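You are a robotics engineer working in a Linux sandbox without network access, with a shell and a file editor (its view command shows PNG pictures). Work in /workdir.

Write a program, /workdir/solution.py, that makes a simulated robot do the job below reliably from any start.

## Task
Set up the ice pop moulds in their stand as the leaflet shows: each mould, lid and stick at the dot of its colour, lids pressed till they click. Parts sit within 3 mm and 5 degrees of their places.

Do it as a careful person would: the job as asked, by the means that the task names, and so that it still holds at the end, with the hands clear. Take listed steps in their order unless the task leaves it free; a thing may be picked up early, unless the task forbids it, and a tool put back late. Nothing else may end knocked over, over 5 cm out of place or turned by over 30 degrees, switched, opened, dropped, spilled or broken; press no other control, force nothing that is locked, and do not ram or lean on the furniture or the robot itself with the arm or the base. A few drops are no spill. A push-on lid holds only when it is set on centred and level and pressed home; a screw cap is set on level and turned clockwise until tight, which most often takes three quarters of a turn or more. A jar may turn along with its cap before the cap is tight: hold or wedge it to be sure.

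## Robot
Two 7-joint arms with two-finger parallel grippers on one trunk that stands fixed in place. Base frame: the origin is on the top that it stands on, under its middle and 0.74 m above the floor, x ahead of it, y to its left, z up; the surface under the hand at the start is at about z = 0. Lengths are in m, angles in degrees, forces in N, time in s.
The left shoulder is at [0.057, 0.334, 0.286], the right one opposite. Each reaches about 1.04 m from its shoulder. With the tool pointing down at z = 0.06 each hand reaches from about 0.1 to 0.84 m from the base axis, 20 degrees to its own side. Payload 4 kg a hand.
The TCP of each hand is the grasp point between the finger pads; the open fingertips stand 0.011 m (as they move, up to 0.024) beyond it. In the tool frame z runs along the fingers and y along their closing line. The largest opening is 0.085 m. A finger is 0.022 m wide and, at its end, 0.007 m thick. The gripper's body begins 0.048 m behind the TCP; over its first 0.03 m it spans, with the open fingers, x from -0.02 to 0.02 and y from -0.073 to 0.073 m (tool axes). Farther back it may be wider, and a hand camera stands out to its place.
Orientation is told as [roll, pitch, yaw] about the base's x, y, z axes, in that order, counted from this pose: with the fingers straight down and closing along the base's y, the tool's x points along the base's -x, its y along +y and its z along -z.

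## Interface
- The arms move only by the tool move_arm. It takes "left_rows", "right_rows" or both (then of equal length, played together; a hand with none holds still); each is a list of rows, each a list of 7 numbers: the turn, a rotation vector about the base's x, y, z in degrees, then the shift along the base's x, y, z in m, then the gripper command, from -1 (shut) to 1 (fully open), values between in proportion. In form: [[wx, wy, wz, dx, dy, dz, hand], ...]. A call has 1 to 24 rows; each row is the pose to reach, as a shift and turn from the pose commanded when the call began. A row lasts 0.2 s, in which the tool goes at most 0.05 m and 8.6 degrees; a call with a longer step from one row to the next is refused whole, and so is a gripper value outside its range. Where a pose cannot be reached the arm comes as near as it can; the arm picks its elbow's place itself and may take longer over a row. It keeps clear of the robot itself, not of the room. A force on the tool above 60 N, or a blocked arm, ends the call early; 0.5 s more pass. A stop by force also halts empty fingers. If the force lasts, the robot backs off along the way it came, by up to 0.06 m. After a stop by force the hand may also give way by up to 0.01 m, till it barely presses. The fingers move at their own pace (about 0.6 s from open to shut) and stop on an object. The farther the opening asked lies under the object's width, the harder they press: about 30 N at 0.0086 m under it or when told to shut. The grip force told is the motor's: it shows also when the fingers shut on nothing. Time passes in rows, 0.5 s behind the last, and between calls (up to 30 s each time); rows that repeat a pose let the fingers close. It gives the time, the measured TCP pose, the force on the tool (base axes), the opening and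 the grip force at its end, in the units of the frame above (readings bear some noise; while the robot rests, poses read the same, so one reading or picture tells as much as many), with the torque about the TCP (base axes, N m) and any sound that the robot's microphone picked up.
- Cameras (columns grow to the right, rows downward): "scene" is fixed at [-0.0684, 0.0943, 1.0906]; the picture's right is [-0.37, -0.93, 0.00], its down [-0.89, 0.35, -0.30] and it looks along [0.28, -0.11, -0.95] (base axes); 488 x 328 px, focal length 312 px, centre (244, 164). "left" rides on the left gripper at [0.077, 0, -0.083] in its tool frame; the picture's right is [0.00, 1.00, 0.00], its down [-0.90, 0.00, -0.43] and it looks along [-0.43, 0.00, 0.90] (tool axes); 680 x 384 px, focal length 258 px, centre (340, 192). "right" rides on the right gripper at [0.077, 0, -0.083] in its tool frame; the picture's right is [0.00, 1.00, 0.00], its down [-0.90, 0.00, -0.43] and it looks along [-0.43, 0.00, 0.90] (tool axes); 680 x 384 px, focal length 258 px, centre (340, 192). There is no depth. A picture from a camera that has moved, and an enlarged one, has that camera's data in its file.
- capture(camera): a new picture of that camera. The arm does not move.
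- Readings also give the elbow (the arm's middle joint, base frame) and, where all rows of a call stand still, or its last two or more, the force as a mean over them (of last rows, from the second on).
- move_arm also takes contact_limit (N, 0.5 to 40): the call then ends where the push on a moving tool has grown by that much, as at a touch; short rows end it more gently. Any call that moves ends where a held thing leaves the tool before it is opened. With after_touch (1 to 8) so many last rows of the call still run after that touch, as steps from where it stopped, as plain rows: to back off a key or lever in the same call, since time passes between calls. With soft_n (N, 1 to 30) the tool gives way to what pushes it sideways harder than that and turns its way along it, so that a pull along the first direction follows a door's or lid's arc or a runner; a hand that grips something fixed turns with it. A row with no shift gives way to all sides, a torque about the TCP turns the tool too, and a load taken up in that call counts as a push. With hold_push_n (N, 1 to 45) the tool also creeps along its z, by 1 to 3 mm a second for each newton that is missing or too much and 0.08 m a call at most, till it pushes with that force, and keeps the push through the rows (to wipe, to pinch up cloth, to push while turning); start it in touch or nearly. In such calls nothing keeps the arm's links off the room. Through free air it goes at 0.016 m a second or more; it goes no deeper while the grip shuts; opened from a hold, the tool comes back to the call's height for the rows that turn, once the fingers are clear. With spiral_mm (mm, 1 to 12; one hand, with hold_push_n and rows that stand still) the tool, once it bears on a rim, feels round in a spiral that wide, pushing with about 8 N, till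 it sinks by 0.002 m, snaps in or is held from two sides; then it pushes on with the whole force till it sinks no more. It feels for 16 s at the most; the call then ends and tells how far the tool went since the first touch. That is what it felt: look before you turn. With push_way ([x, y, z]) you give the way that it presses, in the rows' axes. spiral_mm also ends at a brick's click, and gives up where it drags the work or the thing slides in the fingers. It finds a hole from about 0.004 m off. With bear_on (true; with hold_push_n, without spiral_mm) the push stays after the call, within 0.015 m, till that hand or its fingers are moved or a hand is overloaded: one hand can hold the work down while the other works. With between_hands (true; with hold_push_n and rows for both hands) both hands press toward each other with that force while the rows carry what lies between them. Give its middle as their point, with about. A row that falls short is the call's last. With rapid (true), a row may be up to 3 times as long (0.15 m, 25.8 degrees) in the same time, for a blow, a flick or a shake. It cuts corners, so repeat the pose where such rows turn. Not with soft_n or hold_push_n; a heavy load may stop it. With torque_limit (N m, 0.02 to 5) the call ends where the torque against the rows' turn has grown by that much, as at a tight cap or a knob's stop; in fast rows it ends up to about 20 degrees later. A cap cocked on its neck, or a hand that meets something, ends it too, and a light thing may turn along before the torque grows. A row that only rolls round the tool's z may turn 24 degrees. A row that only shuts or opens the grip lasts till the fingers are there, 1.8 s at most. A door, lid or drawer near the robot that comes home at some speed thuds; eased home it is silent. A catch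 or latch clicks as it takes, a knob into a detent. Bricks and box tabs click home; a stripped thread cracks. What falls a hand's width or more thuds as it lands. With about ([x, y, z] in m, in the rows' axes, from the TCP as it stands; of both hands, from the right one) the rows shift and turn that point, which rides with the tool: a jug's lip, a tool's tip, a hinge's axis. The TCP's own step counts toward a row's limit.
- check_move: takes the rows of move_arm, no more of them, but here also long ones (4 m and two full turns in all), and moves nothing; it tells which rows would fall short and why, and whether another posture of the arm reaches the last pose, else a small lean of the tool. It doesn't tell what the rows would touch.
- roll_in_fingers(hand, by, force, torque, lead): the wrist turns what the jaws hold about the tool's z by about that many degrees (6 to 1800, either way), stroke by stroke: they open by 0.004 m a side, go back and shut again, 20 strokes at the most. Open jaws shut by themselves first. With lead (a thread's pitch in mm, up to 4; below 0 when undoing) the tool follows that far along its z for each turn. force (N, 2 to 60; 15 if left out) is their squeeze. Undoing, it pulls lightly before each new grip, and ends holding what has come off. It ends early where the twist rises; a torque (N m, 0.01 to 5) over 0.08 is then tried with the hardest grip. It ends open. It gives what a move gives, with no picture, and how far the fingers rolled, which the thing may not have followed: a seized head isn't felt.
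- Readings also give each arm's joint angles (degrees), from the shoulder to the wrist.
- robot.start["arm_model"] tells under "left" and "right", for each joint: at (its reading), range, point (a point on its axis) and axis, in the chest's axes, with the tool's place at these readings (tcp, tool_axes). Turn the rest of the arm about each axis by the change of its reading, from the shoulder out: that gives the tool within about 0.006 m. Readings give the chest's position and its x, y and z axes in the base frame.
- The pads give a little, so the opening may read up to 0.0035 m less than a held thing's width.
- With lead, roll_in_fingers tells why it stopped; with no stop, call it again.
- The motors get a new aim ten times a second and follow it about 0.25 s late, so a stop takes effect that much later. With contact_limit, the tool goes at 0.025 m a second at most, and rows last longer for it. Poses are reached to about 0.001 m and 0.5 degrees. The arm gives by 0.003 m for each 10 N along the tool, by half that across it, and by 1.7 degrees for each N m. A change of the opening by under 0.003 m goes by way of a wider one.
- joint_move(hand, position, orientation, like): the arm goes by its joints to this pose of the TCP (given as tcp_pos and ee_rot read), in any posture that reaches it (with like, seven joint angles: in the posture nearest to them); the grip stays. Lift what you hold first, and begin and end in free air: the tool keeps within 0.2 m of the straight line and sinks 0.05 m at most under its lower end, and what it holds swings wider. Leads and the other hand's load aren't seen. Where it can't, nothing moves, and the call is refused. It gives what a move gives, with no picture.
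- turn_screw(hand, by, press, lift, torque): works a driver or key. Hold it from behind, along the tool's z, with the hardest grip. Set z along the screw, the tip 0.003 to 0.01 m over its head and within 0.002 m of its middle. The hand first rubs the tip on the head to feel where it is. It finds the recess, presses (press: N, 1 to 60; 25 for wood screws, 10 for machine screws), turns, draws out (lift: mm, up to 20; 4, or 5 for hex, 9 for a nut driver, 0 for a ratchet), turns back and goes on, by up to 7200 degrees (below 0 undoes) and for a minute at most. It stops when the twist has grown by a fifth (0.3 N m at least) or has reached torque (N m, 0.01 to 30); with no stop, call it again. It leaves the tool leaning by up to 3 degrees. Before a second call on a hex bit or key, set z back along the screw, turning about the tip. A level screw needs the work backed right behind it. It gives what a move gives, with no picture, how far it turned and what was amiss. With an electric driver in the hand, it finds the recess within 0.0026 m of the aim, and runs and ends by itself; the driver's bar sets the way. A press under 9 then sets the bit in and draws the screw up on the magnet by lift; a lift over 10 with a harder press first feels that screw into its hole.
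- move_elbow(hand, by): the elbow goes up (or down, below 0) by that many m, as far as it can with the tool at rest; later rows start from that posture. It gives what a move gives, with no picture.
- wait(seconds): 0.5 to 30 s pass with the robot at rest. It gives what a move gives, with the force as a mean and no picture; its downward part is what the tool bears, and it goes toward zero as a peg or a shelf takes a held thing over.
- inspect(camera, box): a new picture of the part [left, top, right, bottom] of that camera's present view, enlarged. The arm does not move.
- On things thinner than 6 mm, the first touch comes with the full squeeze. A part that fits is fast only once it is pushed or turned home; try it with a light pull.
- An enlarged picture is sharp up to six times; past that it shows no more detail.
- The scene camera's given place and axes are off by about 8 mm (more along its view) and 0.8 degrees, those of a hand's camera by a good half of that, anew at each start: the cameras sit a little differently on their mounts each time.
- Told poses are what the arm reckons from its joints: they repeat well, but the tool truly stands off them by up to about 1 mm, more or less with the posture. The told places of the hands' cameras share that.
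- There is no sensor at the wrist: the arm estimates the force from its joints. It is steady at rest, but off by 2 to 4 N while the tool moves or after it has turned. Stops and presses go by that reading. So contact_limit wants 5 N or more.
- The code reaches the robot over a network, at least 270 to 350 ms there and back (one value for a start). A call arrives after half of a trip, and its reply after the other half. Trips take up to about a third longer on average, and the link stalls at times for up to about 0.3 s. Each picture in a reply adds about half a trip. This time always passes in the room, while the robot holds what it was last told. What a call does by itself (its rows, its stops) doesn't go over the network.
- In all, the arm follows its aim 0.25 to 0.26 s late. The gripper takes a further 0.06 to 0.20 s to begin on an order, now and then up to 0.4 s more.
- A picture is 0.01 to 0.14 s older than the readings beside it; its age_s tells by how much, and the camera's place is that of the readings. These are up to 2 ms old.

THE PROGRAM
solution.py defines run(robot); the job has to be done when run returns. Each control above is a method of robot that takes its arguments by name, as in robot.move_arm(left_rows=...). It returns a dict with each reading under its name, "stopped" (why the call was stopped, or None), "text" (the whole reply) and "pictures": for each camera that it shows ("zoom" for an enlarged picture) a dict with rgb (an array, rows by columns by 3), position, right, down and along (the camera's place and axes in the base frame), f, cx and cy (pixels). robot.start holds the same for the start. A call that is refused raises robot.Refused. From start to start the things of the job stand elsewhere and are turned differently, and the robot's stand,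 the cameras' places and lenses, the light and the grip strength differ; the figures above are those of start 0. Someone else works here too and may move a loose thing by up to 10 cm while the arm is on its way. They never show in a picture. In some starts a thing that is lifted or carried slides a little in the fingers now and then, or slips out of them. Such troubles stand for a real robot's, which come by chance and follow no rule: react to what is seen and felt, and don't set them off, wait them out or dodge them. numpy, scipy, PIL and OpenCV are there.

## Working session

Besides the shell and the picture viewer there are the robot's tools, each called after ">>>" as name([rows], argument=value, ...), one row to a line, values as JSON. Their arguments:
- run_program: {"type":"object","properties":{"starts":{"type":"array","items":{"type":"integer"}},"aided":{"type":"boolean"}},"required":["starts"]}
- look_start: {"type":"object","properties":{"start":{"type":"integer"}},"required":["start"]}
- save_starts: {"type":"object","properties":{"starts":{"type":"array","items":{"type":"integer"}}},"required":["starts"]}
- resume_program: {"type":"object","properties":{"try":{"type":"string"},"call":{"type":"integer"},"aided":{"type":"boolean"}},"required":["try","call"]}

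Start 0 reads:
t: 0.0
left_tcp_pos: [0.4074, 0.2128, 0.329]
left_ee_rot: [0.1, -0.1, 0.1]
left_force: [0.0, 0.0, 0.0]
left_ft_torque: [0.0, 0.0, 0.0]
left_opening: 0.0852
left_finger_force: 0.0
left_joint angles: [-36.7, 28.3, -84.7, 92.1, 28.3, 85.7, 130.4]
left_elbow: [0.208, 0.455, 0.659]
right_tcp_pos: [0.4137, -0.2001, 0.3636]
right_ee_rot: [0.0, -0.1, 0.1]
right_force: [0.0, 0.0, 0.0]
right_ft_torque: [0.0, 0.0, 0.0]
right_opening: 0.0852
right_finger_force: 0.0
right_joint angles: [-30.4, 21.2, -72.4, 85.1, 20.3, 88.3, 138.7]
right_elbow: [0.182, -0.413, 0.6801]
chest position: [-0.0003, 0.0, 0.2858]
chest axes: [[1.0, 0.0004, 0.0], [-0.0004, 1.0, 0.0], [0.0, 0.0, 1.0]]
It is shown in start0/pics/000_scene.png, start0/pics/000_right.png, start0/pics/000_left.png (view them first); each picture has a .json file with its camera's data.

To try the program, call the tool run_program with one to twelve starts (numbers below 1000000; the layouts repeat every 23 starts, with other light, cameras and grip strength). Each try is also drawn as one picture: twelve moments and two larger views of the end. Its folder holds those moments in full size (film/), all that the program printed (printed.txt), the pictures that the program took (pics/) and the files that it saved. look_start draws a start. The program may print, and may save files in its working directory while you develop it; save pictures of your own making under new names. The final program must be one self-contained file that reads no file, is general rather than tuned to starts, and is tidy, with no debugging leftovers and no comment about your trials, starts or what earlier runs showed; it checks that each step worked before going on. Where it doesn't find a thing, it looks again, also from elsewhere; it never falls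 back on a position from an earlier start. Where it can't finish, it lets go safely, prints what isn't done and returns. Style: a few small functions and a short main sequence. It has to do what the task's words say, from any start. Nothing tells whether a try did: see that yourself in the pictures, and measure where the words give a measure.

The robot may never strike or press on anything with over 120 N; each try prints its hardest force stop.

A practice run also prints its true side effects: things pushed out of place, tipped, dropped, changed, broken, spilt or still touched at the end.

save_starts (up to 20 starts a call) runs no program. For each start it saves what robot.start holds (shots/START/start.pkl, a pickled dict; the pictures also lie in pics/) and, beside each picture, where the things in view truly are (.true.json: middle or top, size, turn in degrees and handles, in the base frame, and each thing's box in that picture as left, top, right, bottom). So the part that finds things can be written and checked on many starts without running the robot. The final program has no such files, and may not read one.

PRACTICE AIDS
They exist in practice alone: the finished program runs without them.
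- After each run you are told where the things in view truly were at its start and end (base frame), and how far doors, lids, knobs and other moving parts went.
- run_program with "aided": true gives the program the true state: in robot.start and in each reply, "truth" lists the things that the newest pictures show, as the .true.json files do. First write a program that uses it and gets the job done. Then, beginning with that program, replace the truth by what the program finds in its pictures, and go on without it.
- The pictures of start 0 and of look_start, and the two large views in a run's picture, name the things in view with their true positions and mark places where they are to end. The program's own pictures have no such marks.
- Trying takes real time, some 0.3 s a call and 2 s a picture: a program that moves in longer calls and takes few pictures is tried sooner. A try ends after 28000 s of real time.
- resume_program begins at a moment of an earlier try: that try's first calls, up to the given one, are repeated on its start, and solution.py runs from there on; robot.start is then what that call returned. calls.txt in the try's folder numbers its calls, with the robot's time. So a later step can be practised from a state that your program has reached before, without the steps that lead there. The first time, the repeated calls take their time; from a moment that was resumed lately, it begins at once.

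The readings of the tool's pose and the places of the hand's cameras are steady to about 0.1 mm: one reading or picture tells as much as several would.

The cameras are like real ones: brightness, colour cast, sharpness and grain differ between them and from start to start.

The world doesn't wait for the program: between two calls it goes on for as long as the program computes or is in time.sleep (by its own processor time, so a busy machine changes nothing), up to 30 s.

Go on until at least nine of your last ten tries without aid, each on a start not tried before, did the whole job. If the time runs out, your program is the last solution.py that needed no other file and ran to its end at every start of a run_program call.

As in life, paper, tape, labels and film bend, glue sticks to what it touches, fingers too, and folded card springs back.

```bash
cd /workdir; ls -laR . | head -50; cat start0/pics/*.json; nproc; python3 -c "import cv2, numpy, scipy; print(cv2.__version__, numpy.__version__, scipy.__version__)"
```

```text
.:
total 16
drwxr-xr-x  4 agent agent 4096 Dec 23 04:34 .
drwxr-xr-x 22 root  root  4096 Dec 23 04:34 ..
drwxr-xr-x  2 agent agent 4096 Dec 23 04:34 pics
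drwxr-xr-x  3 agent agent 4096 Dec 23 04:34 start0

./pics:
total 8
drwxr-xr-x 2 agent agent 4096 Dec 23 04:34 .
drwxr-xr-x 4 agent agent 4096 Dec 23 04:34 ..

./start0:
total 12
drwxr-xr-x 3 agent agent 4096 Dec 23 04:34 .
drwxr-xr-x 4 agent agent 4096 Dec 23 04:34 ..
drwxr-xr-x 2 agent agent 4096 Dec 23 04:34 pics

./start0/pics:
total 912
drwxr-xr-x 2 agent agent   4096 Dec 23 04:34 .
drwxr-xr-x 3 agent agent   4096 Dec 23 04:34 ..
-rw-r--r-- 1 agent agent    195 Jan  1  1970 000_left.json
-rw-r--r-- 1 agent agent 296123 Jan  1  1970 000_left.png
-rw-r--r-- 1 agent agent    197 Jan  1  1970 000_right.json
-rw-r--r-- 1 agent agent 366314 Jan  1  1970 000_right.png
-rw-r--r-- 1 agent agent    198 Jan  1  1970 000_scene.json
-rw-r--r-- 1 agent agent 245492 Jan  1  1970 000_scene.png
{"position": [0.3309, 0.2135, 0.4123], "right": [-0.0016, 1.0, 0.0017], "down": [0.9016, 0.0008, 0.4325], "along": [0.4325, 0.0022, -0.9016], "f": 257.9, "cx": 340.0, "cy": 192.0, "age_s": 0.051}{"position": [0.3375, -0.2003, 0.4466], "right": [-0.0017, 1.0, -0.0006], "down": [0.9015, 0.0017, 0.4327], "along": [0.4327, 0.0002, -0.9015], "f": 257.9, "cx": 340.0, "cy": 192.0, "age_s": 0.021}{"position": [-0.0684, 0.0943, 1.0906], "right": [-0.3657, -0.9307, 0.0], "down": [-0.8876, 0.3488, -0.3008], "along": [0.2799, -0.11, -0.9537], "f": 312.5, "cx": 244.0, "cy": 164.0, "age_s": 0.025}2
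4.12.0 2.3.5 1.16.1
```

View /workdir/start0/pics/000_scene.png

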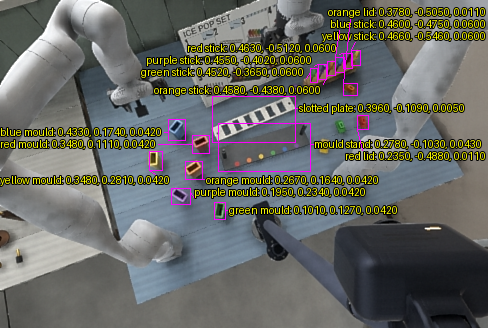

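View /workdir/start0/pics/000_right.png

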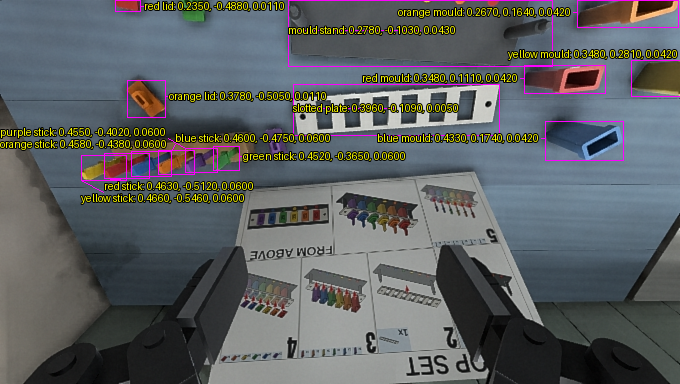

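View /workdir/start0/pics/000_left.png

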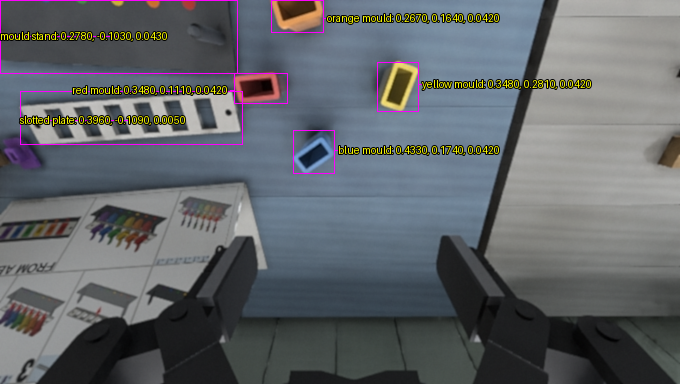

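>>> save_starts(starts=[0,1,2,3,4,5,6,7,8,9,10,11])

```text
shots/0: start.pkl, pics/000_scene.true.json, pics/000_right.true.json, pics/000_left.true.json
shots/1: start.pkl, pics/000_scene.true.json, pics/000_right.true.json, pics/000_left.true.json
shots/2: start.pkl, pics/000_scene.true.json, pics/000_right.true.json, pics/000_left.true.json
shots/3: start.pkl, pics/000_scene.true.json, pics/000_right.true.json, pics/000_left.true.json
shots/4: start.pkl, pics/000_scene.true.json, pics/000_right.true.json, pics/000_left.true.json
shots/5: start.pkl, pics/000_scene.true.json, pics/000_right.true.json, pics/000_left.true.json
shots/6: start.pkl, pics/000_scene.true.json, pics/000_right.true.json, pics/000_left.true.json
shots/7: start.pkl, pics/000_scene.true.json, pics/000_right.true.json, pics/000_left.true.json
shots/8: start.pkl, pics/000_scene.true.json, pics/000_right.true.json, pics/000_left.true.json
shots/9: start.pkl, pics/000_scene.true.json, pics/000_right.true.json, pics/000_left.true.json
shots/10: start.pkl, pics/000_scene.true.json, pics/000_right.true.json, pics/000_left.true.json
shots/11: start.pkl, pics/000_scene.true.json, pics/000_right.true.json, pics/000_left.true.json
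```

>>> look_start(start=1)

```text
t: 0.0
left_tcp_pos: [0.4869, 0.4958, 0.3223]
left_ee_rot: [-0.2, 0.0, 0.1]
left_force: [0.0, 0.0, 0.0]
left_ft_torque: [0.0, 0.0, 0.0]
left_opening: 0.0851
left_finger_force: 0.0
left_joint angles: [8.9, 24.3, 47.5, 79.5, -17.9, 83.9, -142.1]
left_elbow: [0.2362, 0.3099, 0.6669]
right_tcp_pos: [0.3747, 0.0334, 0.3292]
right_ee_rot: [-0.1, 0.0, 0.0]
right_force: [0.0, 0.0, 0.0]
right_ft_torque: [0.0, 0.0, 0.0]
right_opening: 0.0851
right_finger_force: 0.1
right_joint angles: [48.5, 23.6, -0.7, 72.3, 0.3, 84.1, 130.8]
right_elbow: [0.1759, -0.207, 0.671]
chest position: [-0.0001, 0.0, 0.2856]
chest axes: [[1.0, 0.0, 0.0], [0.0, 1.0, 0.0], [0.0, 0.0, 1.0]]
pictures: runs/002_start1/pics/000_scene.png, runs/002_start1/pics/000_right.png, runs/002_start1/pics/000_left.png
```

```bash
cd /workdir; ls -R shots/0; cat shots/0/pics/000_scene.true.json; echo; python3 -c "
import pickle
d=pickle.load(open('shots/0/start.pkl','rb'))
for k,v in d.items():
    if k=='pictures':
        for c,p in v.items(): print(c,{kk:(vv.shape if kk=='rgb' else vv) for kk,vv in p.items()})
    else: print(k,repr(v))
"
```

```text
shots/0:
pics
start.pkl

shots/0/pics:
000_left.json
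000_left.png
000_left.true.json
000_right.json
000_right.png
000_right.true.json
000_scene.json
000_scene.png
000_scene.true.json
{"time_s": 0.0, "things": [{"name": "mould stand", "centre": [0.278, -0.103, 0.043], "size": [0.332, 0.092, 0.086], "yaw": -93.0, "tilt": 0, "foot_top_z": [0.0, 0.086], "box": [218, 123, 310, 171]}, {"name": "slotted plate", "centre": [0.396, -0.109, 0.005], "size": [0.324, 0.058, 0.009], "yaw": -86.0, "tilt": 0, "foot_top_z": [0.0, 0.009], "box": [212, 96, 295, 142]}, {"name": "red mould", "centre": [0.348, 0.111, 0.042], "size": [0.029, 0.05, 0.084], "yaw": -174.0, "tilt": 0, "foot_top_z": [0.0, 0.084], "box": [192, 135, 209, 153]}, {"name": "red stick", "centre": [0.463, -0.512, 0.06], "size": [0.01, 0.02, 0.11], "yaw": -86.0, "tilt": 1, "foot_top_z": [0.005, 0.115], "box": [343, 53, 352, 68]}, {"name": "orange mould", "centre": [0.267, 0.164, 0.042], "size": [0.029, 0.05, 0.084], "yaw": 15.0, "tilt": 0, "foot_top_z": [0.0, 0.084], "box": [185, 161, 202, 179]}, {"name": "orange stick", "centre": [0.458, -0.438, 0.06], "size": [0.01, 0.02, 0.11], "yaw": -86.0, "tilt": 1, "foot_top_z": [0.005, 0.115], "box": [327, 61, 335, 75]}, {"name": "yellow mould", "centre": [0.348, 0.281, 0.042], "size": [0.029, 0.05, 0.084], "yaw": -107.0, "tilt": 0, "foot_top_z": [0.0, 0.084], "box": [149, 151, 162, 170]}, {"name": "yellow stick", "centre": [0.466, -0.546, 0.06], "size": [0.01, 0.02, 0.11], "yaw": -86.0, "tilt": 1, "foot_top_z": [0.005, 0.115], "box": [351, 50, 360, 65]}, {"name": "green mould", "centre": [0.101, 0.127, 0.042], "size": [0.029, 0.05, 0.084], "yaw": 60.0, "tilt": 0, "foot_top_z": [0.0, 0.084], "box": [214, 202, 225, 219]}, {"name": "green stick", "centre": [0.452, -0.365, 0.06], "size": [0.01, 0.02, 0.11], "yaw": -86.0, "tilt": 1, "foot_top_z":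 [0.005, 0.115], "box": [310, 68, 317, 82]}, {"name": "blue mould", "centre": [0.433, 0.174, 0.042], "size": [0.029, 0.05, 0.084], "yaw": -145.0, "tilt": 0, "foot_top_z": [0.0, 0.084], "box": [168, 119, 185, 140]}, {"name": "blue stick", "centre": [0.46, -0.475, 0.06], "size": [0.01, 0.02, 0.11], "yaw": -86.0, "tilt": 1, "foot_top_z": [0.005, 0.115], "box": [335, 57, 344, 72]}, {"name": "purple mould", "centre": [0.195, 0.234, 0.042], "size": [0.029, 0.05, 0.084], "yaw": 128.0, "tilt": 0, "foot_top_z": [0.0, 0.084], "box": [171, 188, 190, 204]}, {"name": "purple stick", "centre": [0.455, -0.402, 0.06], "size": [0.01, 0.02, 0.11], "yaw": -86.0, "tilt": 1, "foot_top_z": [0.005, 0.115], "box": [318, 64, 326, 79]}, {"name": "red lid", "centre": [0.235, -0.488, 0.011], "size": [0.029, 0.05, 0.022], "yaw": 80.0, "tilt": 0, "foot_top_z": [0.0, 0.022], "box": [357, 115, 368, 129]}, {"name": "orange lid", "centre": [0.378, -0.505, 0.011], "size": [0.029, 0.05, 0.022], "yaw": -59.0, "tilt": 0, "foot_top_z": [0.0, 0.022], "box": [343, 83, 357, 95]}]}
stopped None
text 't: 0.0\nleft_tcp_pos: [0.4074, 0.2128, 0.329]\nleft_ee_rot: [0.1, -0.1, 0.1]\nleft_force: [0.0, 0.0, 0.0]\nleft_ft_torque: [0.0, 0.0, 0.0]\nleft_opening: 0.0852\nleft_finger_force: 0.0\nleft_joint angles: [-36.7, 28.3, -84.7, 92.1, 28.3, 85.7, 130.4]\nleft_elbow: [0.208, 0.455, 0.659]\nright_tcp_pos: [0.4137, -0.2001, 0.3636]\nright_ee_rot: [0.0, -0.1, 0.1]\nright_force: [0.0, 0.0, 0.0]\nright_ft_torque: [0.0, 0.0, 0.0]\nright_opening: 0.0852\nright_finger_force: 0.0\nright_joint angles: [-30.4, 21.2, -72.4, 85.1, 20.3, 88.3, 138.7]\nright_elbow: [0.182, -0.413, 0.6801]\nchest position: [-0.0003, 0.0, 0.2858]\nchest axes: [[1.0, 0.0004, 0.0], [-0.0004, 1.0, 0.0], [0.0, 0.0, 1.0]]'
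t 0.0
left_tcp_pos [0.4074, 0.2128, 0.329]
left_ee_rot [0.1, -0.1, 0.1]
left_force [0.0, 0.0, 0.0]
left_ft_torque [0.0, 0.0, 0.0]
left_opening 0.0852
left_finger_force 0.0
left_joint angles [-36.7, 28.3, -84.7, 92.1, 28.3, 85.7, 130.4]
left_elbow [0.208, 0.455, 0.659]
right_tcp_pos [0.4137, -0.2001, 0.3636]
right_ee_rot [0.0, -0.1, 0.1]
right_force [0.0, 0.0, 0.0]
right_ft_torque [0.0, 0.0, 0.0]
right_opening 0.0852
right_finger_force 0.0
right_joint angles [-30.4, 21.2, -72.4, 85.1, 20.3, 88.3, 138.7]
right_elbow [0.182, -0.413, 0.6801]
chest position [-0.0003, 0.0, 0.2858]
chest axes [[1.0, 0.0004, 0.0], [-0.0004, 1.0, 0.0], [0.0, 0.0, 1.0]]
scene {'position': array([-0.0684,  0.0943,  1.0906]), 'right': array([-0.3657, -0.9307,  0.    ]), 'down': array([-0.8876,  0.3488, -0.3008]), 'along': array([ 0.2799, -0.11  , -0.9537]), 'f': 312.5, 'cx': 244.0, 'cy': 164.0, 'age_s': 0.025, 'rgb': (328, 488, 3)}
right {'position': array([ 0.3375, -0.2003,  0.4466]), 'right': array([-1.7e-03,  1.0e+00, -6.0e-04]), 'down': array([0.9015, 0.0017, 0.4327]), 'along': array([ 4.327e-01,  2.000e-04, -9.015e-01]), 'f': 257.9, 'cx': 340.0, 'cy': 192.0, 'age_s': 0.021, 'rgb': (384, 680, 3)}
left {'position': array([0.3309, 0.2135, 0.4123]), 'right': array([-0.0016,  1.    ,  0.0017]), 'down': array([9.016e-01, 8.000e-04, 4.325e-01]), 'along': array([ 0.4325,  0.0022, -0.9016]), 'f': 257.9, 'cx': 340.0, 'cy': 192.0, 'age_s': 0.051, 'rgb': (384, 680, 3)}
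arm_model {'left': {'at': [-36.74, 28.25, -84.67, 92.12, 28.33, 85.66, 130.36], 'range': [[-175.0, 175.0], [-126.0, 126.0], [-175.0, 175.0], [2.0, 145.0], [-175.0, 175.0], [-117.0, 117.0], [-175.0, 175.0]], 'point': [[0.06, 0.33, -0.1283], [0.0568, 0.3343, 0.0], [0.1328, 0.399, 0.1854], [0.2084, 0.4547, 0.3737], [0.3391, 0.2927, 0.3607], [0.4075, 0.2122, 0.3527], [0.4075, 0.2124, 0.1852]], 'axis': [[0.0, 0.0, -1.0], [-0.5982, 0.8014, 0.0], [0.3793, 0.2831, 0.8809], [0.6474, 0.599, -0.4713], [0.6466, -0.759, -0.0764], [0.7613, 0.6484, 0.0021], [0.0011, 0.0019, -1.0]], 'slides': [False, False, False, False, False, False, False], 'tcp': [0.4077, 0.2127, 0.0432], 'tool_axes': [[-1.0, -0.001, -0.0011], [-0.001, 1.0, 0.0019], [0.0011, 0.0019, -1.0]]}, 'right': {'at': [-30.41, 21.23, -72.36, 85.1, 20.27, 88.26, 138.66], 'range': [[-175.0, 175.0], [-126.0, 126.0], [-175.0, 175.0], [2.0, 145.0], [-175.0, 175.0], [-117.0, 117.0], [-175.0, 175.0]], 'point': [[0.06, -0.33, -0.1283], [0.0573, -0.3346, 0.0], [0.1198, -0.3787, 0.1961], [0.1816, -0.4127, 0.3944], [0.334, -0.2705, 0.3904], [0.4133, -0.2003, 0.3873], [0.4134, -0.2003, 0.2198]], 'axis': [[0.0, 0.0, 1.0], [0.5061, 0.8624, 0.0], [-0.3123, 0.1833, -0.9321], [-0.6127, 0.711, 0.3451], [-0.75, -0.6608, 0.0297], [-0.6611, 0.7503, -0.0012], [-0.0013, 0.0005, 1.0]], 'slides': [False, False, False, False, False, False, False], 'tcp': [0.4136, -0.2004, 0.0778], 'tool_axes': [[-1.0, -0.0007, -0.0013], [-0.0007, 1.0, -0.0005], [0.0013, -0.0005, -1.0]]}}
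```

>>> save_starts(starts=[12,13,14,15,16,17,18,19,20,21,22])

```text
shots/12: start.pkl, pics/000_scene.true.json, pics/000_right.true.json, pics/000_left.true.json
shots/13: start.pkl, pics/000_scene.true.json, pics/000_right.true.json, pics/000_left.true.json
shots/14: start.pkl, pics/000_scene.true.json, pics/000_right.true.json, pics/000_left.true.json
shots/15: start.pkl, pics/000_scene.true.json, pics/000_right.true.json, pics/000_left.true.json
shots/16: start.pkl, pics/000_scene.true.json, pics/000_right.true.json, pics/000_left.true.json
shots/17: start.pkl, pics/000_scene.true.json, pics/000_right.true.json, pics/000_left.true.json
shots/18: start.pkl, pics/000_scene.true.json, pics/000_right.true.json, pics/000_left.true.json
shots/19: start.pkl, pics/000_scene.true.json, pics/000_right.true.json, pics/000_left.true.json
shots/20: start.pkl, pics/000_scene.true.json, pics/000_right.true.json, pics/000_left.true.json
shots/21: start.pkl, pics/000_scene.true.json, pics/000_right.true.json, pics/000_left.true.json
shots/22: start.pkl, pics/000_scene.true.json, pics/000_right.true.json, pics/000_left.true.json
```

View /workdir/runs/002_start1/pics/000_scene.png

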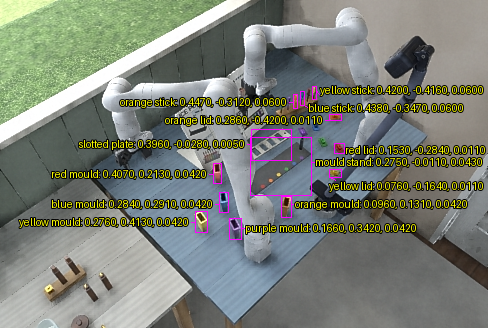

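```bash
cd /workdir; mkdir -p dev; cat > dev/mont.py <<'E'
import pickle, numpy as np, cv2, sys
for part,rng in enumerate([range(0,8),range(8,16),range(16,23)]):
    rows=[]
    for s in rng:
        d=pickle.load(open(f'shots/{s}/start.pkl','rb'))
        ims=[]
        for c in ['scene','left','right']:
            im=d['pictures'][c]['rgb']
            im=cv2.resize(im,(int(im.shape[1]*300/im.shape[0]),300),interpolation=cv2.INTER_AREA)
            ims.append(im)
        r=np.hstack(ims); r=cv2.resize(r,(1500,300)); cv2.putText(r,str(s),(5,25),0,1,(255,255,0),2)
        rows.append(r)
    cv2.imwrite(f'dev/m{part}a.png',np.vstack(rows[:4])[...,::-1])
    cv2.imwrite(f'dev/m{part}b.png',np.vstack(rows[4:])[...,::-1])
for s in range(23):
    d=pickle.load(open(f'shots/{s}/start.pkl','rb'))
    print(s,{c:(p['rgb'].shape[:2],p['f']) for c,p in d['pictures'].items()}, d['pictures']['scene']['position'], d['left_tcp_pos'],d['right_tcp_pos'],d['chest position'])
E
python3 dev/mont.py
```

```text
0 {'scene': ((328, 488), 312.5), 'right': ((384, 680), 257.9), 'left': ((384, 680), 257.9)} [-0.0684  0.0943  1.0906] [0.4074, 0.2128, 0.329] [0.4137, -0.2001, 0.3636] [-0.0003, 0.0, 0.2858]
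1 {'scene': ((328, 488), 450.6), 'right': ((384, 680), 257.9), 'left': ((384, 680), 257.9)} [-0.4842  0.9177  1.5804] [0.4869, 0.4958, 0.3223] [0.3747, 0.0334, 0.3292] [-0.0001, 0.0, 0.2856]
2 {'scene': ((328, 488), 450.6), 'right': ((384, 680), 257.9), 'left': ((384, 680), 257.9)} [-0.1494 -0.1711  1.1169] [0.4662, 0.4195, 0.3395] [0.4525, -0.0848, 0.2643] [0.0, 0.0, 0.2857]
3 {'scene': ((328, 488), 392.6), 'right': ((384, 680), 257.9), 'left': ((384, 680), 257.9)} [0.0693 0.2827 1.1827] [0.4893, 0.5953, 0.2748] [0.3759, 0.0167, 0.3106] [0.0001, 0.0001, 0.2858]
4 {'scene': ((328, 488), 450.6), 'right': ((384, 680), 257.9), 'left': ((384, 680), 257.9)} [-0.3623  0.5297  0.669 ] [0.4147, 0.3514, 0.2961] [0.3745, -0.0362, 0.3144] [-0.0, 0.0, 0.2859]
5 {'scene': ((328, 488), 329.9), 'right': ((384, 680), 257.9), 'left': ((384, 680), 257.9)} [-0.0365  0.1682  1.1476] [0.4249, 0.4608, 0.3702] [0.3739, -0.0445, 0.3078] [0.0001, -0.0001, 0.2857]
6 {'scene': ((328, 488), 450.6), 'right': ((384, 680), 257.9), 'left': ((384, 680), 257.9)} [-0.3925  0.4733  1.136 ] [0.4879, 0.2389, 0.3058] [0.4326, -0.1549, 0.3632] [-0.0001, 0.0, 0.2857]
7 {'scene': ((328, 488), 450.6), 'right': ((384, 680), 257.9), 'left': ((384, 680), 257.9)} [-0.3968  0.4659  1.1734] [0.4596, 0.0103, 0.3602] [0.456, -0.4299, 0.3599] [0.0, 0.0001, 0.2858]
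8 {'scene': ((328, 488), 362.8), 'right': ((384, 680), 257.9), 'left': ((384, 680), 257.9)} [-0.0363  0.4191  0.935 ] [0.4503, 0.0944, 0.3176] [0.4085, -0.2117, 0.358] [-0.0001, -0.0001, 0.2857]
9 {'scene': ((328, 488), 450.6), 'right': ((384, 680), 257.9), 'left': ((384, 680), 257.9)} [-0.4714  0.5811  0.5088] [0.3799, 0.259, 0.355] [0.439, -0.1367, 0.3197] [0.0, 0.0, 0.2858]
10 {'scene': ((328, 488), 450.6), 'right': ((384, 680), 257.9), 'left': ((384, 680), 257.9)} [-0.4817 -0.5316  1.2766] [0.4187, 0.1909, 0.3192] [0.4389, -0.1369, 0.3046] [0.0001, -0.0001, 0.286]
11 {'scene': ((328, 488), 358.8), 'right': ((384, 680), 257.9), 'left': ((384, 680), 257.9)} [-0.2121  0.2794  0.9181] [0.4683, 0.2746, 0.3316] [0.4262, -0.1722, 0.3541] [0.0, 0.0001, 0.2857]
12 {'scene': ((328, 488), 450.6), 'right': ((384, 680), 257.9), 'left': ((384, 680), 257.9)} [-1.5339  1.3265  0.7711] [0.3974, 0.5365, 0.3363] [0.3716, 0.0565, 0.2649] [0.0001, -0.0, 0.2857]
13 {'scene': ((328, 488), 384.2), 'right': ((384, 680), 257.9), 'left': ((384, 680), 257.9)} [0.13   0.8966 0.6816] [0.443, 0.4981, 0.3049] [0.3744, 0.0367, 0.241] [0.0001, -0.0001, 0.2859]
14 {'scene': ((328, 488), 385.9), 'right': ((384, 680), 257.9), 'left': ((384, 680), 257.9)} [-0.085   0.0716  1.0946] [0.4061, 0.3614, 0.2767] [0.3735, -0.0485, 0.2887] [-0.0, -0.0001, 0.2857]
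15 {'scene': ((328, 488), 378.4), 'right': ((384, 680), 257.9), 'left': ((384, 680), 257.9)} [-0.2337 -0.3694  0.8193] [0.459, -0.0281, 0.3723] [0.359, -0.5142, 0.3519] [0.0, -0.0, 0.286]
16 {'scene': ((328, 488), 359.6), 'right': ((384, 680), 257.9), 'left': ((384, 680), 257.9)} [-0.4854 -0.5233  0.6687] [0.4044, 0.2195, 0.3408] [0.4282, -0.168, 0.3478] [0.0001, -0.0, 0.2857]
17 {'scene': ((328, 488), 308.6), 'right': ((384, 680), 257.9), 'left': ((384, 680), 257.9)} [-0.044   0.3119  0.9261] [0.535, 0.0934, 0.2632] [0.5506, -0.3823, 0.2653] [-0.0001, 0.0, 0.2859]
18 {'scene': ((328, 488), 323.9), 'right': ((384, 680), 257.9), 'left': ((384, 680), 257.9)} [-0.1055  0.3996  0.8873] [0.4094, 0.2085, 0.3596] [0.4817, -0.2518, 0.3344] [-0.0, -0.0, 0.2859]
19 {'scene': ((328, 488), 397.6), 'right': ((384, 680), 257.9), 'left': ((384, 680), 257.9)} [-0.0018  0.0299  1.1116] [0.4721, 0.5365, 0.2902] [0.375, 0.0301, 0.3276] [-0.0001, 0.0001, 0.2858]
20 {'scene': ((328, 488), 361.0), 'right': ((384, 680), 257.9), 'left': ((384, 680), 257.9)} [-0.0193  0.0056  1.1208] [0.469, 0.3446, 0.3106] [0.4512, -0.0904, 0.3179] [0.0001, 0.0, 0.2859]
21 {'scene': ((328, 488), 310.8), 'right': ((384, 680), 257.9), 'left': ((384, 680), 257.9)} [-0.218   0.3001  0.9398] [0.4527, 0.0814, 0.2718] [0.4738, -0.2656, 0.2776] [0.0, -0.0, 0.2858]
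22 {'scene': ((328, 488), 381.1), 'right': ((384, 680), 257.9), 'left': ((384, 680), 257.9)} [0.1599 0.7417 0.8375] [0.398, 0.4476, 0.3111] [0.3748, 0.0365, 0.3455] [0.0002, -0.0001, 0.286]
```

View /workdir/dev/m0a.png

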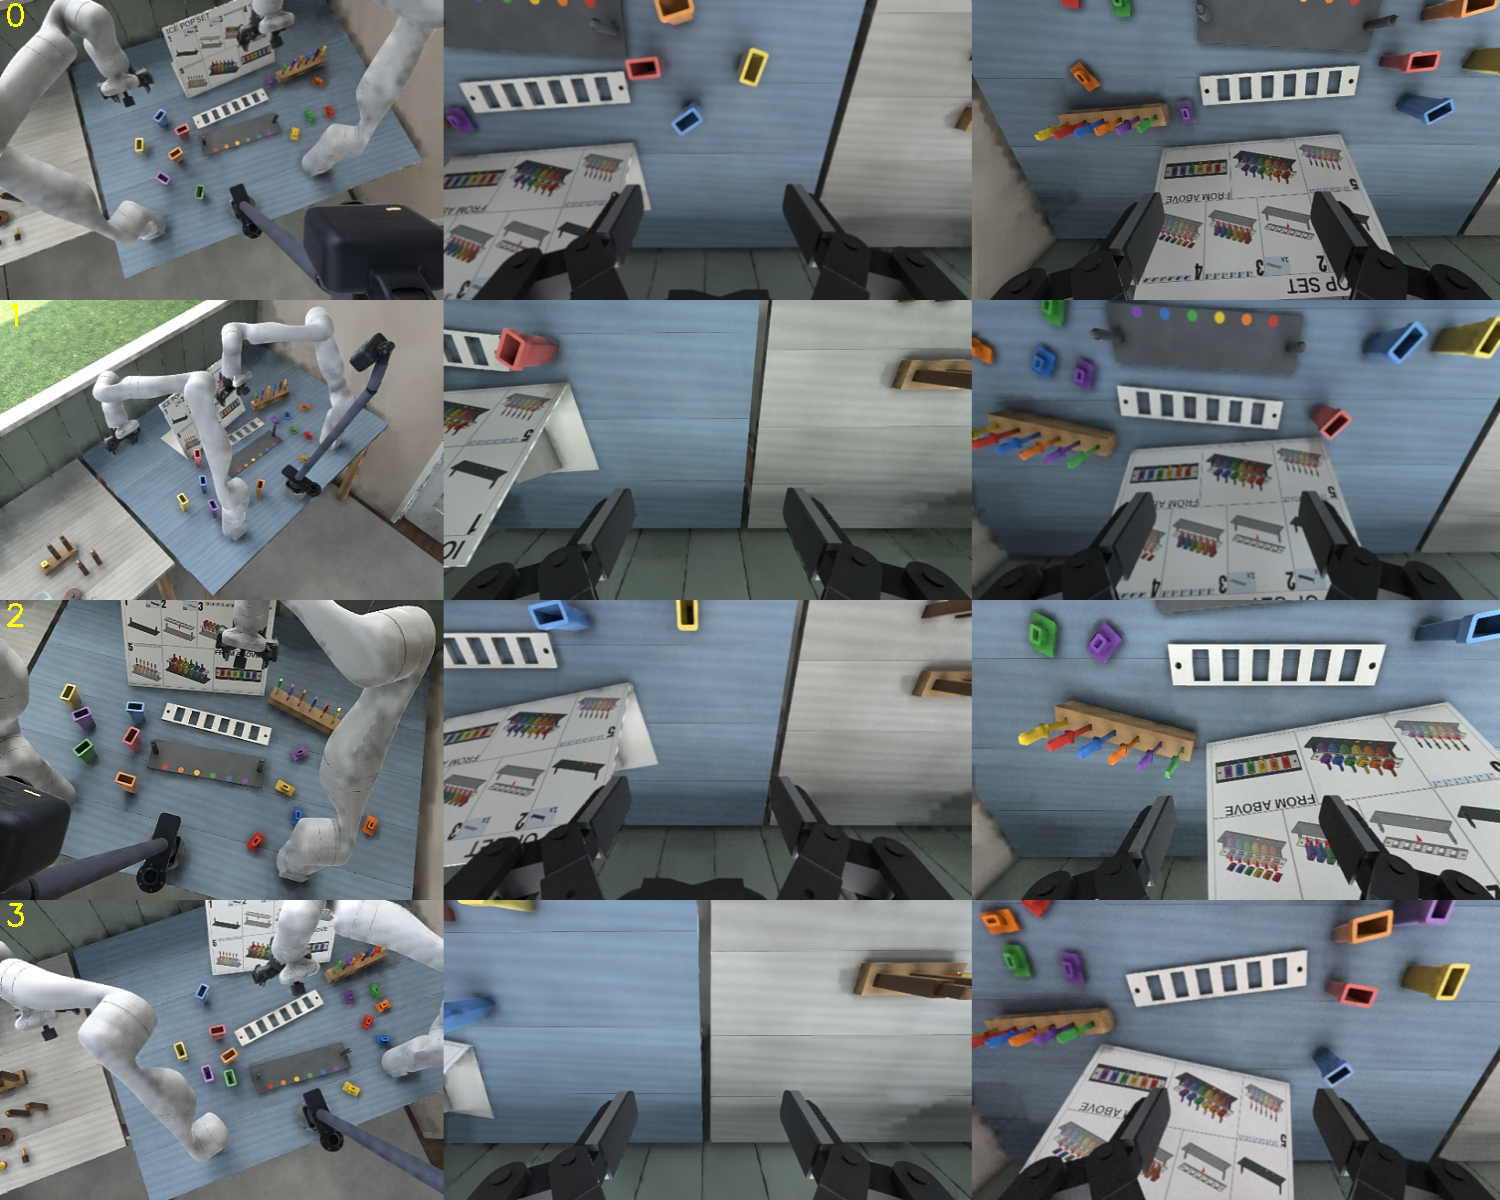

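View /workdir/dev/m0b.png

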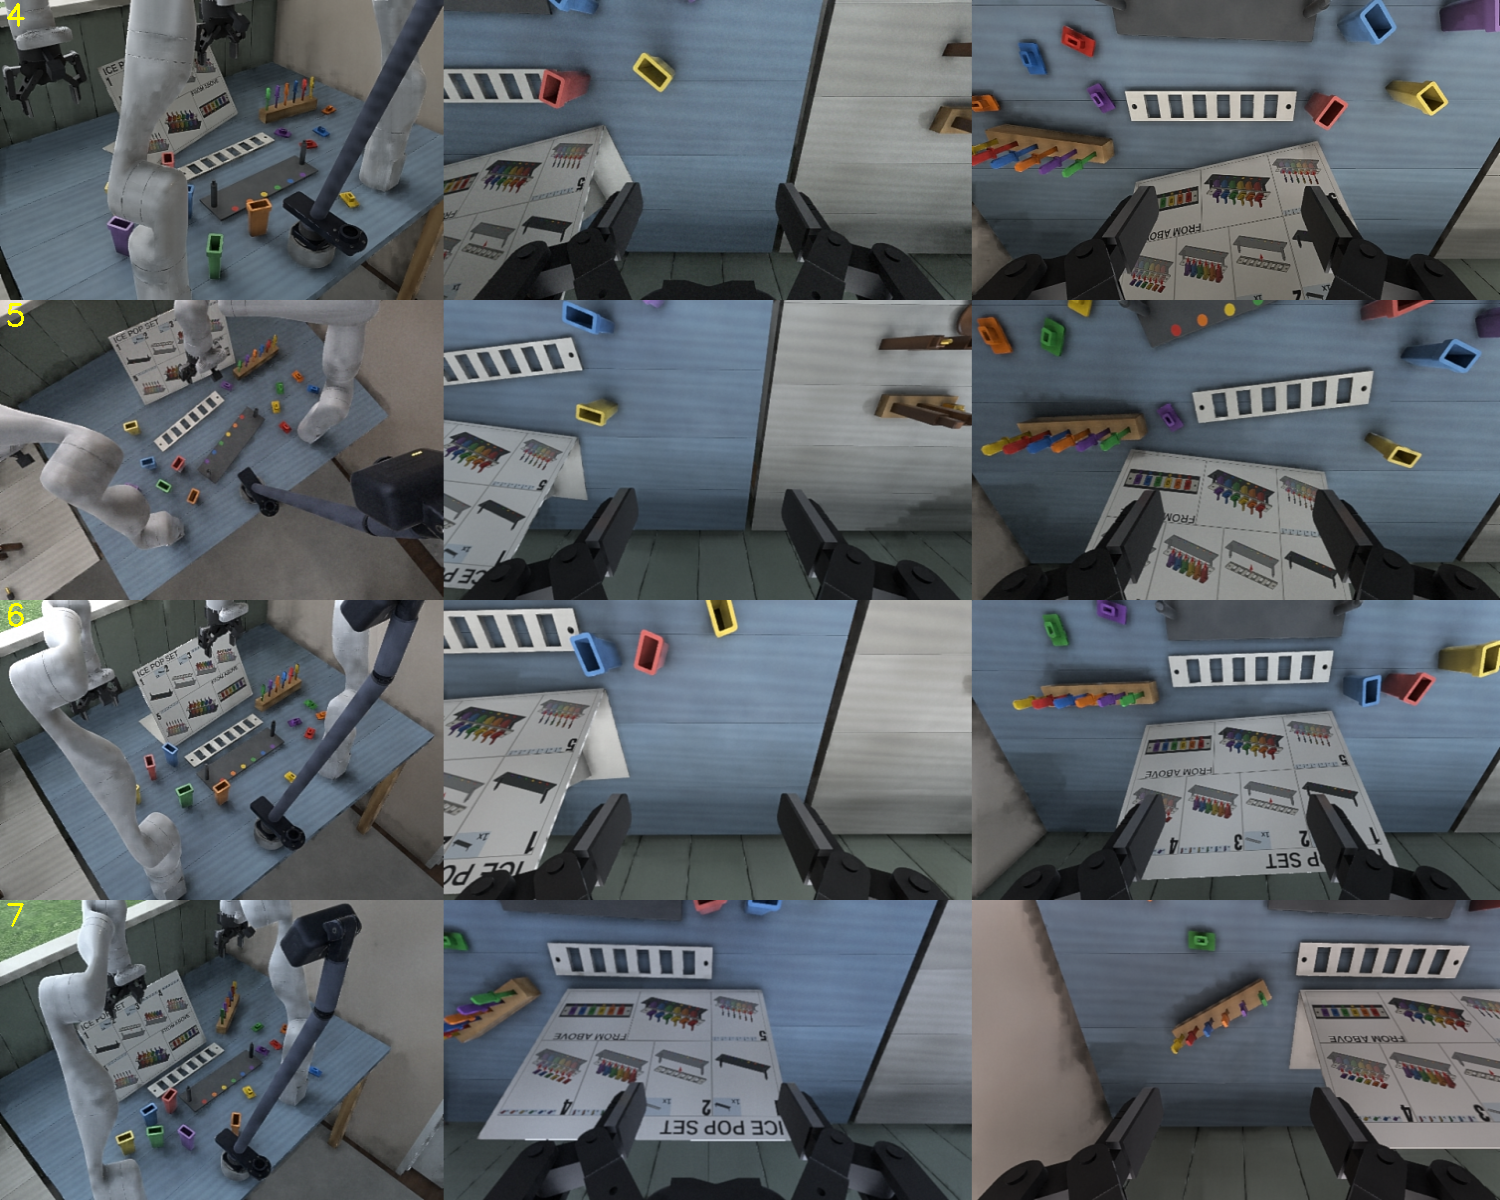

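```bash
cd /workdir; cat > dev/truth.py <<'E'
import json,glob
def truth(s):
    T={}
    for f in glob.glob(f'/workdir/shots/{s}/pics/*.true.json'):
        for t in json.load(open(f))['things']: T[t['name']]=t
    return T
if __name__=='__main__':
    import numpy as np, cv2
    names=set()
    tiles=[]
    C=dict(red=(0,0,255),orange=(0,140,255),yellow=(0,220,220),green=(0,180,0),blue=(255,100,0),purple=(180,0,150))
    for s in range(23):
        T=truth(s); names|=set(T)
        im=np.full((260,500,3),255,np.uint8)
        P=lambda x,y:(int(250-y*350),int(230-x*350))
        for y in (.33,-.33): cv2.circle(im,P(.06,y),16,(0,0,0),1)
        cv2.circle(im,P(0,0),16,(0,0,0),1)
        for n,t in T.items():
            c=np.array(t['centre'][:2]); a=np.radians(t['yaw']); R=np.array([[np.cos(a),-np.sin(a)],[np.sin(a),np.cos(a)]])
            q=[c+R@(np.array(k)*t['size'][:2]/2) for k in [(1,1),(1,-1),(-1,-1),(-1,1)]]
            cv2.polylines(im,[np.array([P(*p) for p in q])],True,C.get(n.split()[0],(90,90,90)),1)
        cv2.putText(im,str(s),(5,25),0,.8,(0,0,0),2); cv2.rectangle(im,(0,0),(499,259),(0,0,0))
        tiles.append(im)
        print(s,len(T),[(n,T[n]['centre'],T[n]['yaw']) for n in ('mould stand','slotted plate') if n in T], [ (n,t['tilt']) for n,t in T.items() if t['tilt']>2])
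    tiles.append(np.zeros_like(im))
    cv2.imwrite('/workdir/dev/layouts.png',np.vstack([np.hstack(tiles[i:i+4]) for i in range(0,24,4)]))
    print(sorted(names))
E
python3 dev/truth.py
```

```text
0 16 [('mould stand', [0.278, -0.103, 0.043], -93.0), ('slotted plate', [0.396, -0.109, 0.005], -86.0)] []
1 16 [('mould stand', [0.275, -0.011, 0.043], -93.0), ('slotted plate', [0.396, -0.028, 0.005], -96.0)] []
2 16 [('mould stand', [0.264, -0.037, 0.043], -85.0), ('slotted plate', [0.39, -0.03, 0.005], -90.0)] []
3 16 [('mould stand', [0.158, -0.022, 0.043], -95.0), ('slotted plate', [0.341, -0.023, 0.005], -83.0)] []
4 16 [('mould stand', [0.228, -0.066, 0.043], -92.0), ('slotted plate', [0.39, -0.08, 0.005], -90.0)] []
5 16 [('mould stand', [0.195, -0.043, 0.043], 107.0), ('slotted plate', [0.372, 0.039, 0.005], -84.0)] []
6 16 [('mould stand', [0.28, -0.122, 0.043], -89.0), ('slotted plate', [0.38, -0.128, 0.005], -89.0)] []
7 16 [('mould stand', [0.272, -0.205, 0.043], -93.0), ('slotted plate', [0.395, -0.147, 0.005], -91.0)] []
8 16 [('mould stand', [0.259, -0.129, 0.043], -80.0), ('slotted plate', [0.399, -0.108, 0.005], -84.0)] []
9 16 [('mould stand', [0.261, -0.08, 0.043], -90.0), ('slotted plate', [0.402, -0.083, 0.005], -91.0)] []
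10 16 [('mould stand', [0.149, -0.087, 0.043], 74.0), ('slotted plate', [0.348, -0.127, 0.005], -102.0)] []
11 16 [('mould stand', [0.266, -0.081, 0.043], -98.0), ('slotted plate', [0.401, -0.082, 0.005], -90.0)] []
12 16 [('mould stand', [0.208, -0.03, 0.043], 103.0), ('slotted plate', [0.359, -0.022, 0.005], 85.0)] []
13 16 [('mould stand', [0.237, 0.065, 0.043], -92.0), ('slotted plate', [0.389, 0.088, 0.005], -96.0)] []
14 16 [('mould stand', [0.284, -0.02, 0.043], -86.0), ('slotted plate', [0.404, -0.046, 0.005], -89.0)] []
15 16 [('mould stand', [0.424, -0.205, 0.043], -161.0), ('slotted plate', [0.453, 0.006, 0.005], 0.0)] []
16 16 [('mould stand', [0.263, -0.08, 0.043], 89.0), ('slotted plate', [0.404, -0.104, 0.005], -88.0)] []
17 16 [('mould stand', [0.271, -0.135, 0.043], -89.0), ('slotted plate', [0.435, -0.156, 0.005], -94.0)] []
18 16 [('mould stand', [0.269, -0.143, 0.043], -85.0), ('slotted plate', [0.392, -0.123, 0.005], -89.0)] []
19 16 [('mould stand', [0.215, 0.172, 0.043], -82.0), ('slotted plate', [0.361, 0.176, 0.005], -86.0)] []
20 16 [('mould stand', [0.25, -0.032, 0.043], -89.0), ('slotted plate', [0.429, -0.006, 0.005], -86.0)] []
21 16 [('mould stand', [0.28, -0.142, 0.043], -84.0), ('slotted plate', [0.39, -0.13, 0.005], -90.0)] []
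22 16 [('mould stand', [0.22, 0.083, 0.043], -95.0), ('slotted plate', [0.392, 0.034, 0.005], -90.0)] []
['blue mould', 'blue stick', 'green lid', 'green mould', 'green stick', 'mould stand', 'orange lid', 'orange mould', 'orange stick', 'purple mould', 'purple stick', 'red lid', 'red mould', 'red stick', 'slotted plate', 'yellow lid', 'yellow mould', 'yellow stick']
```

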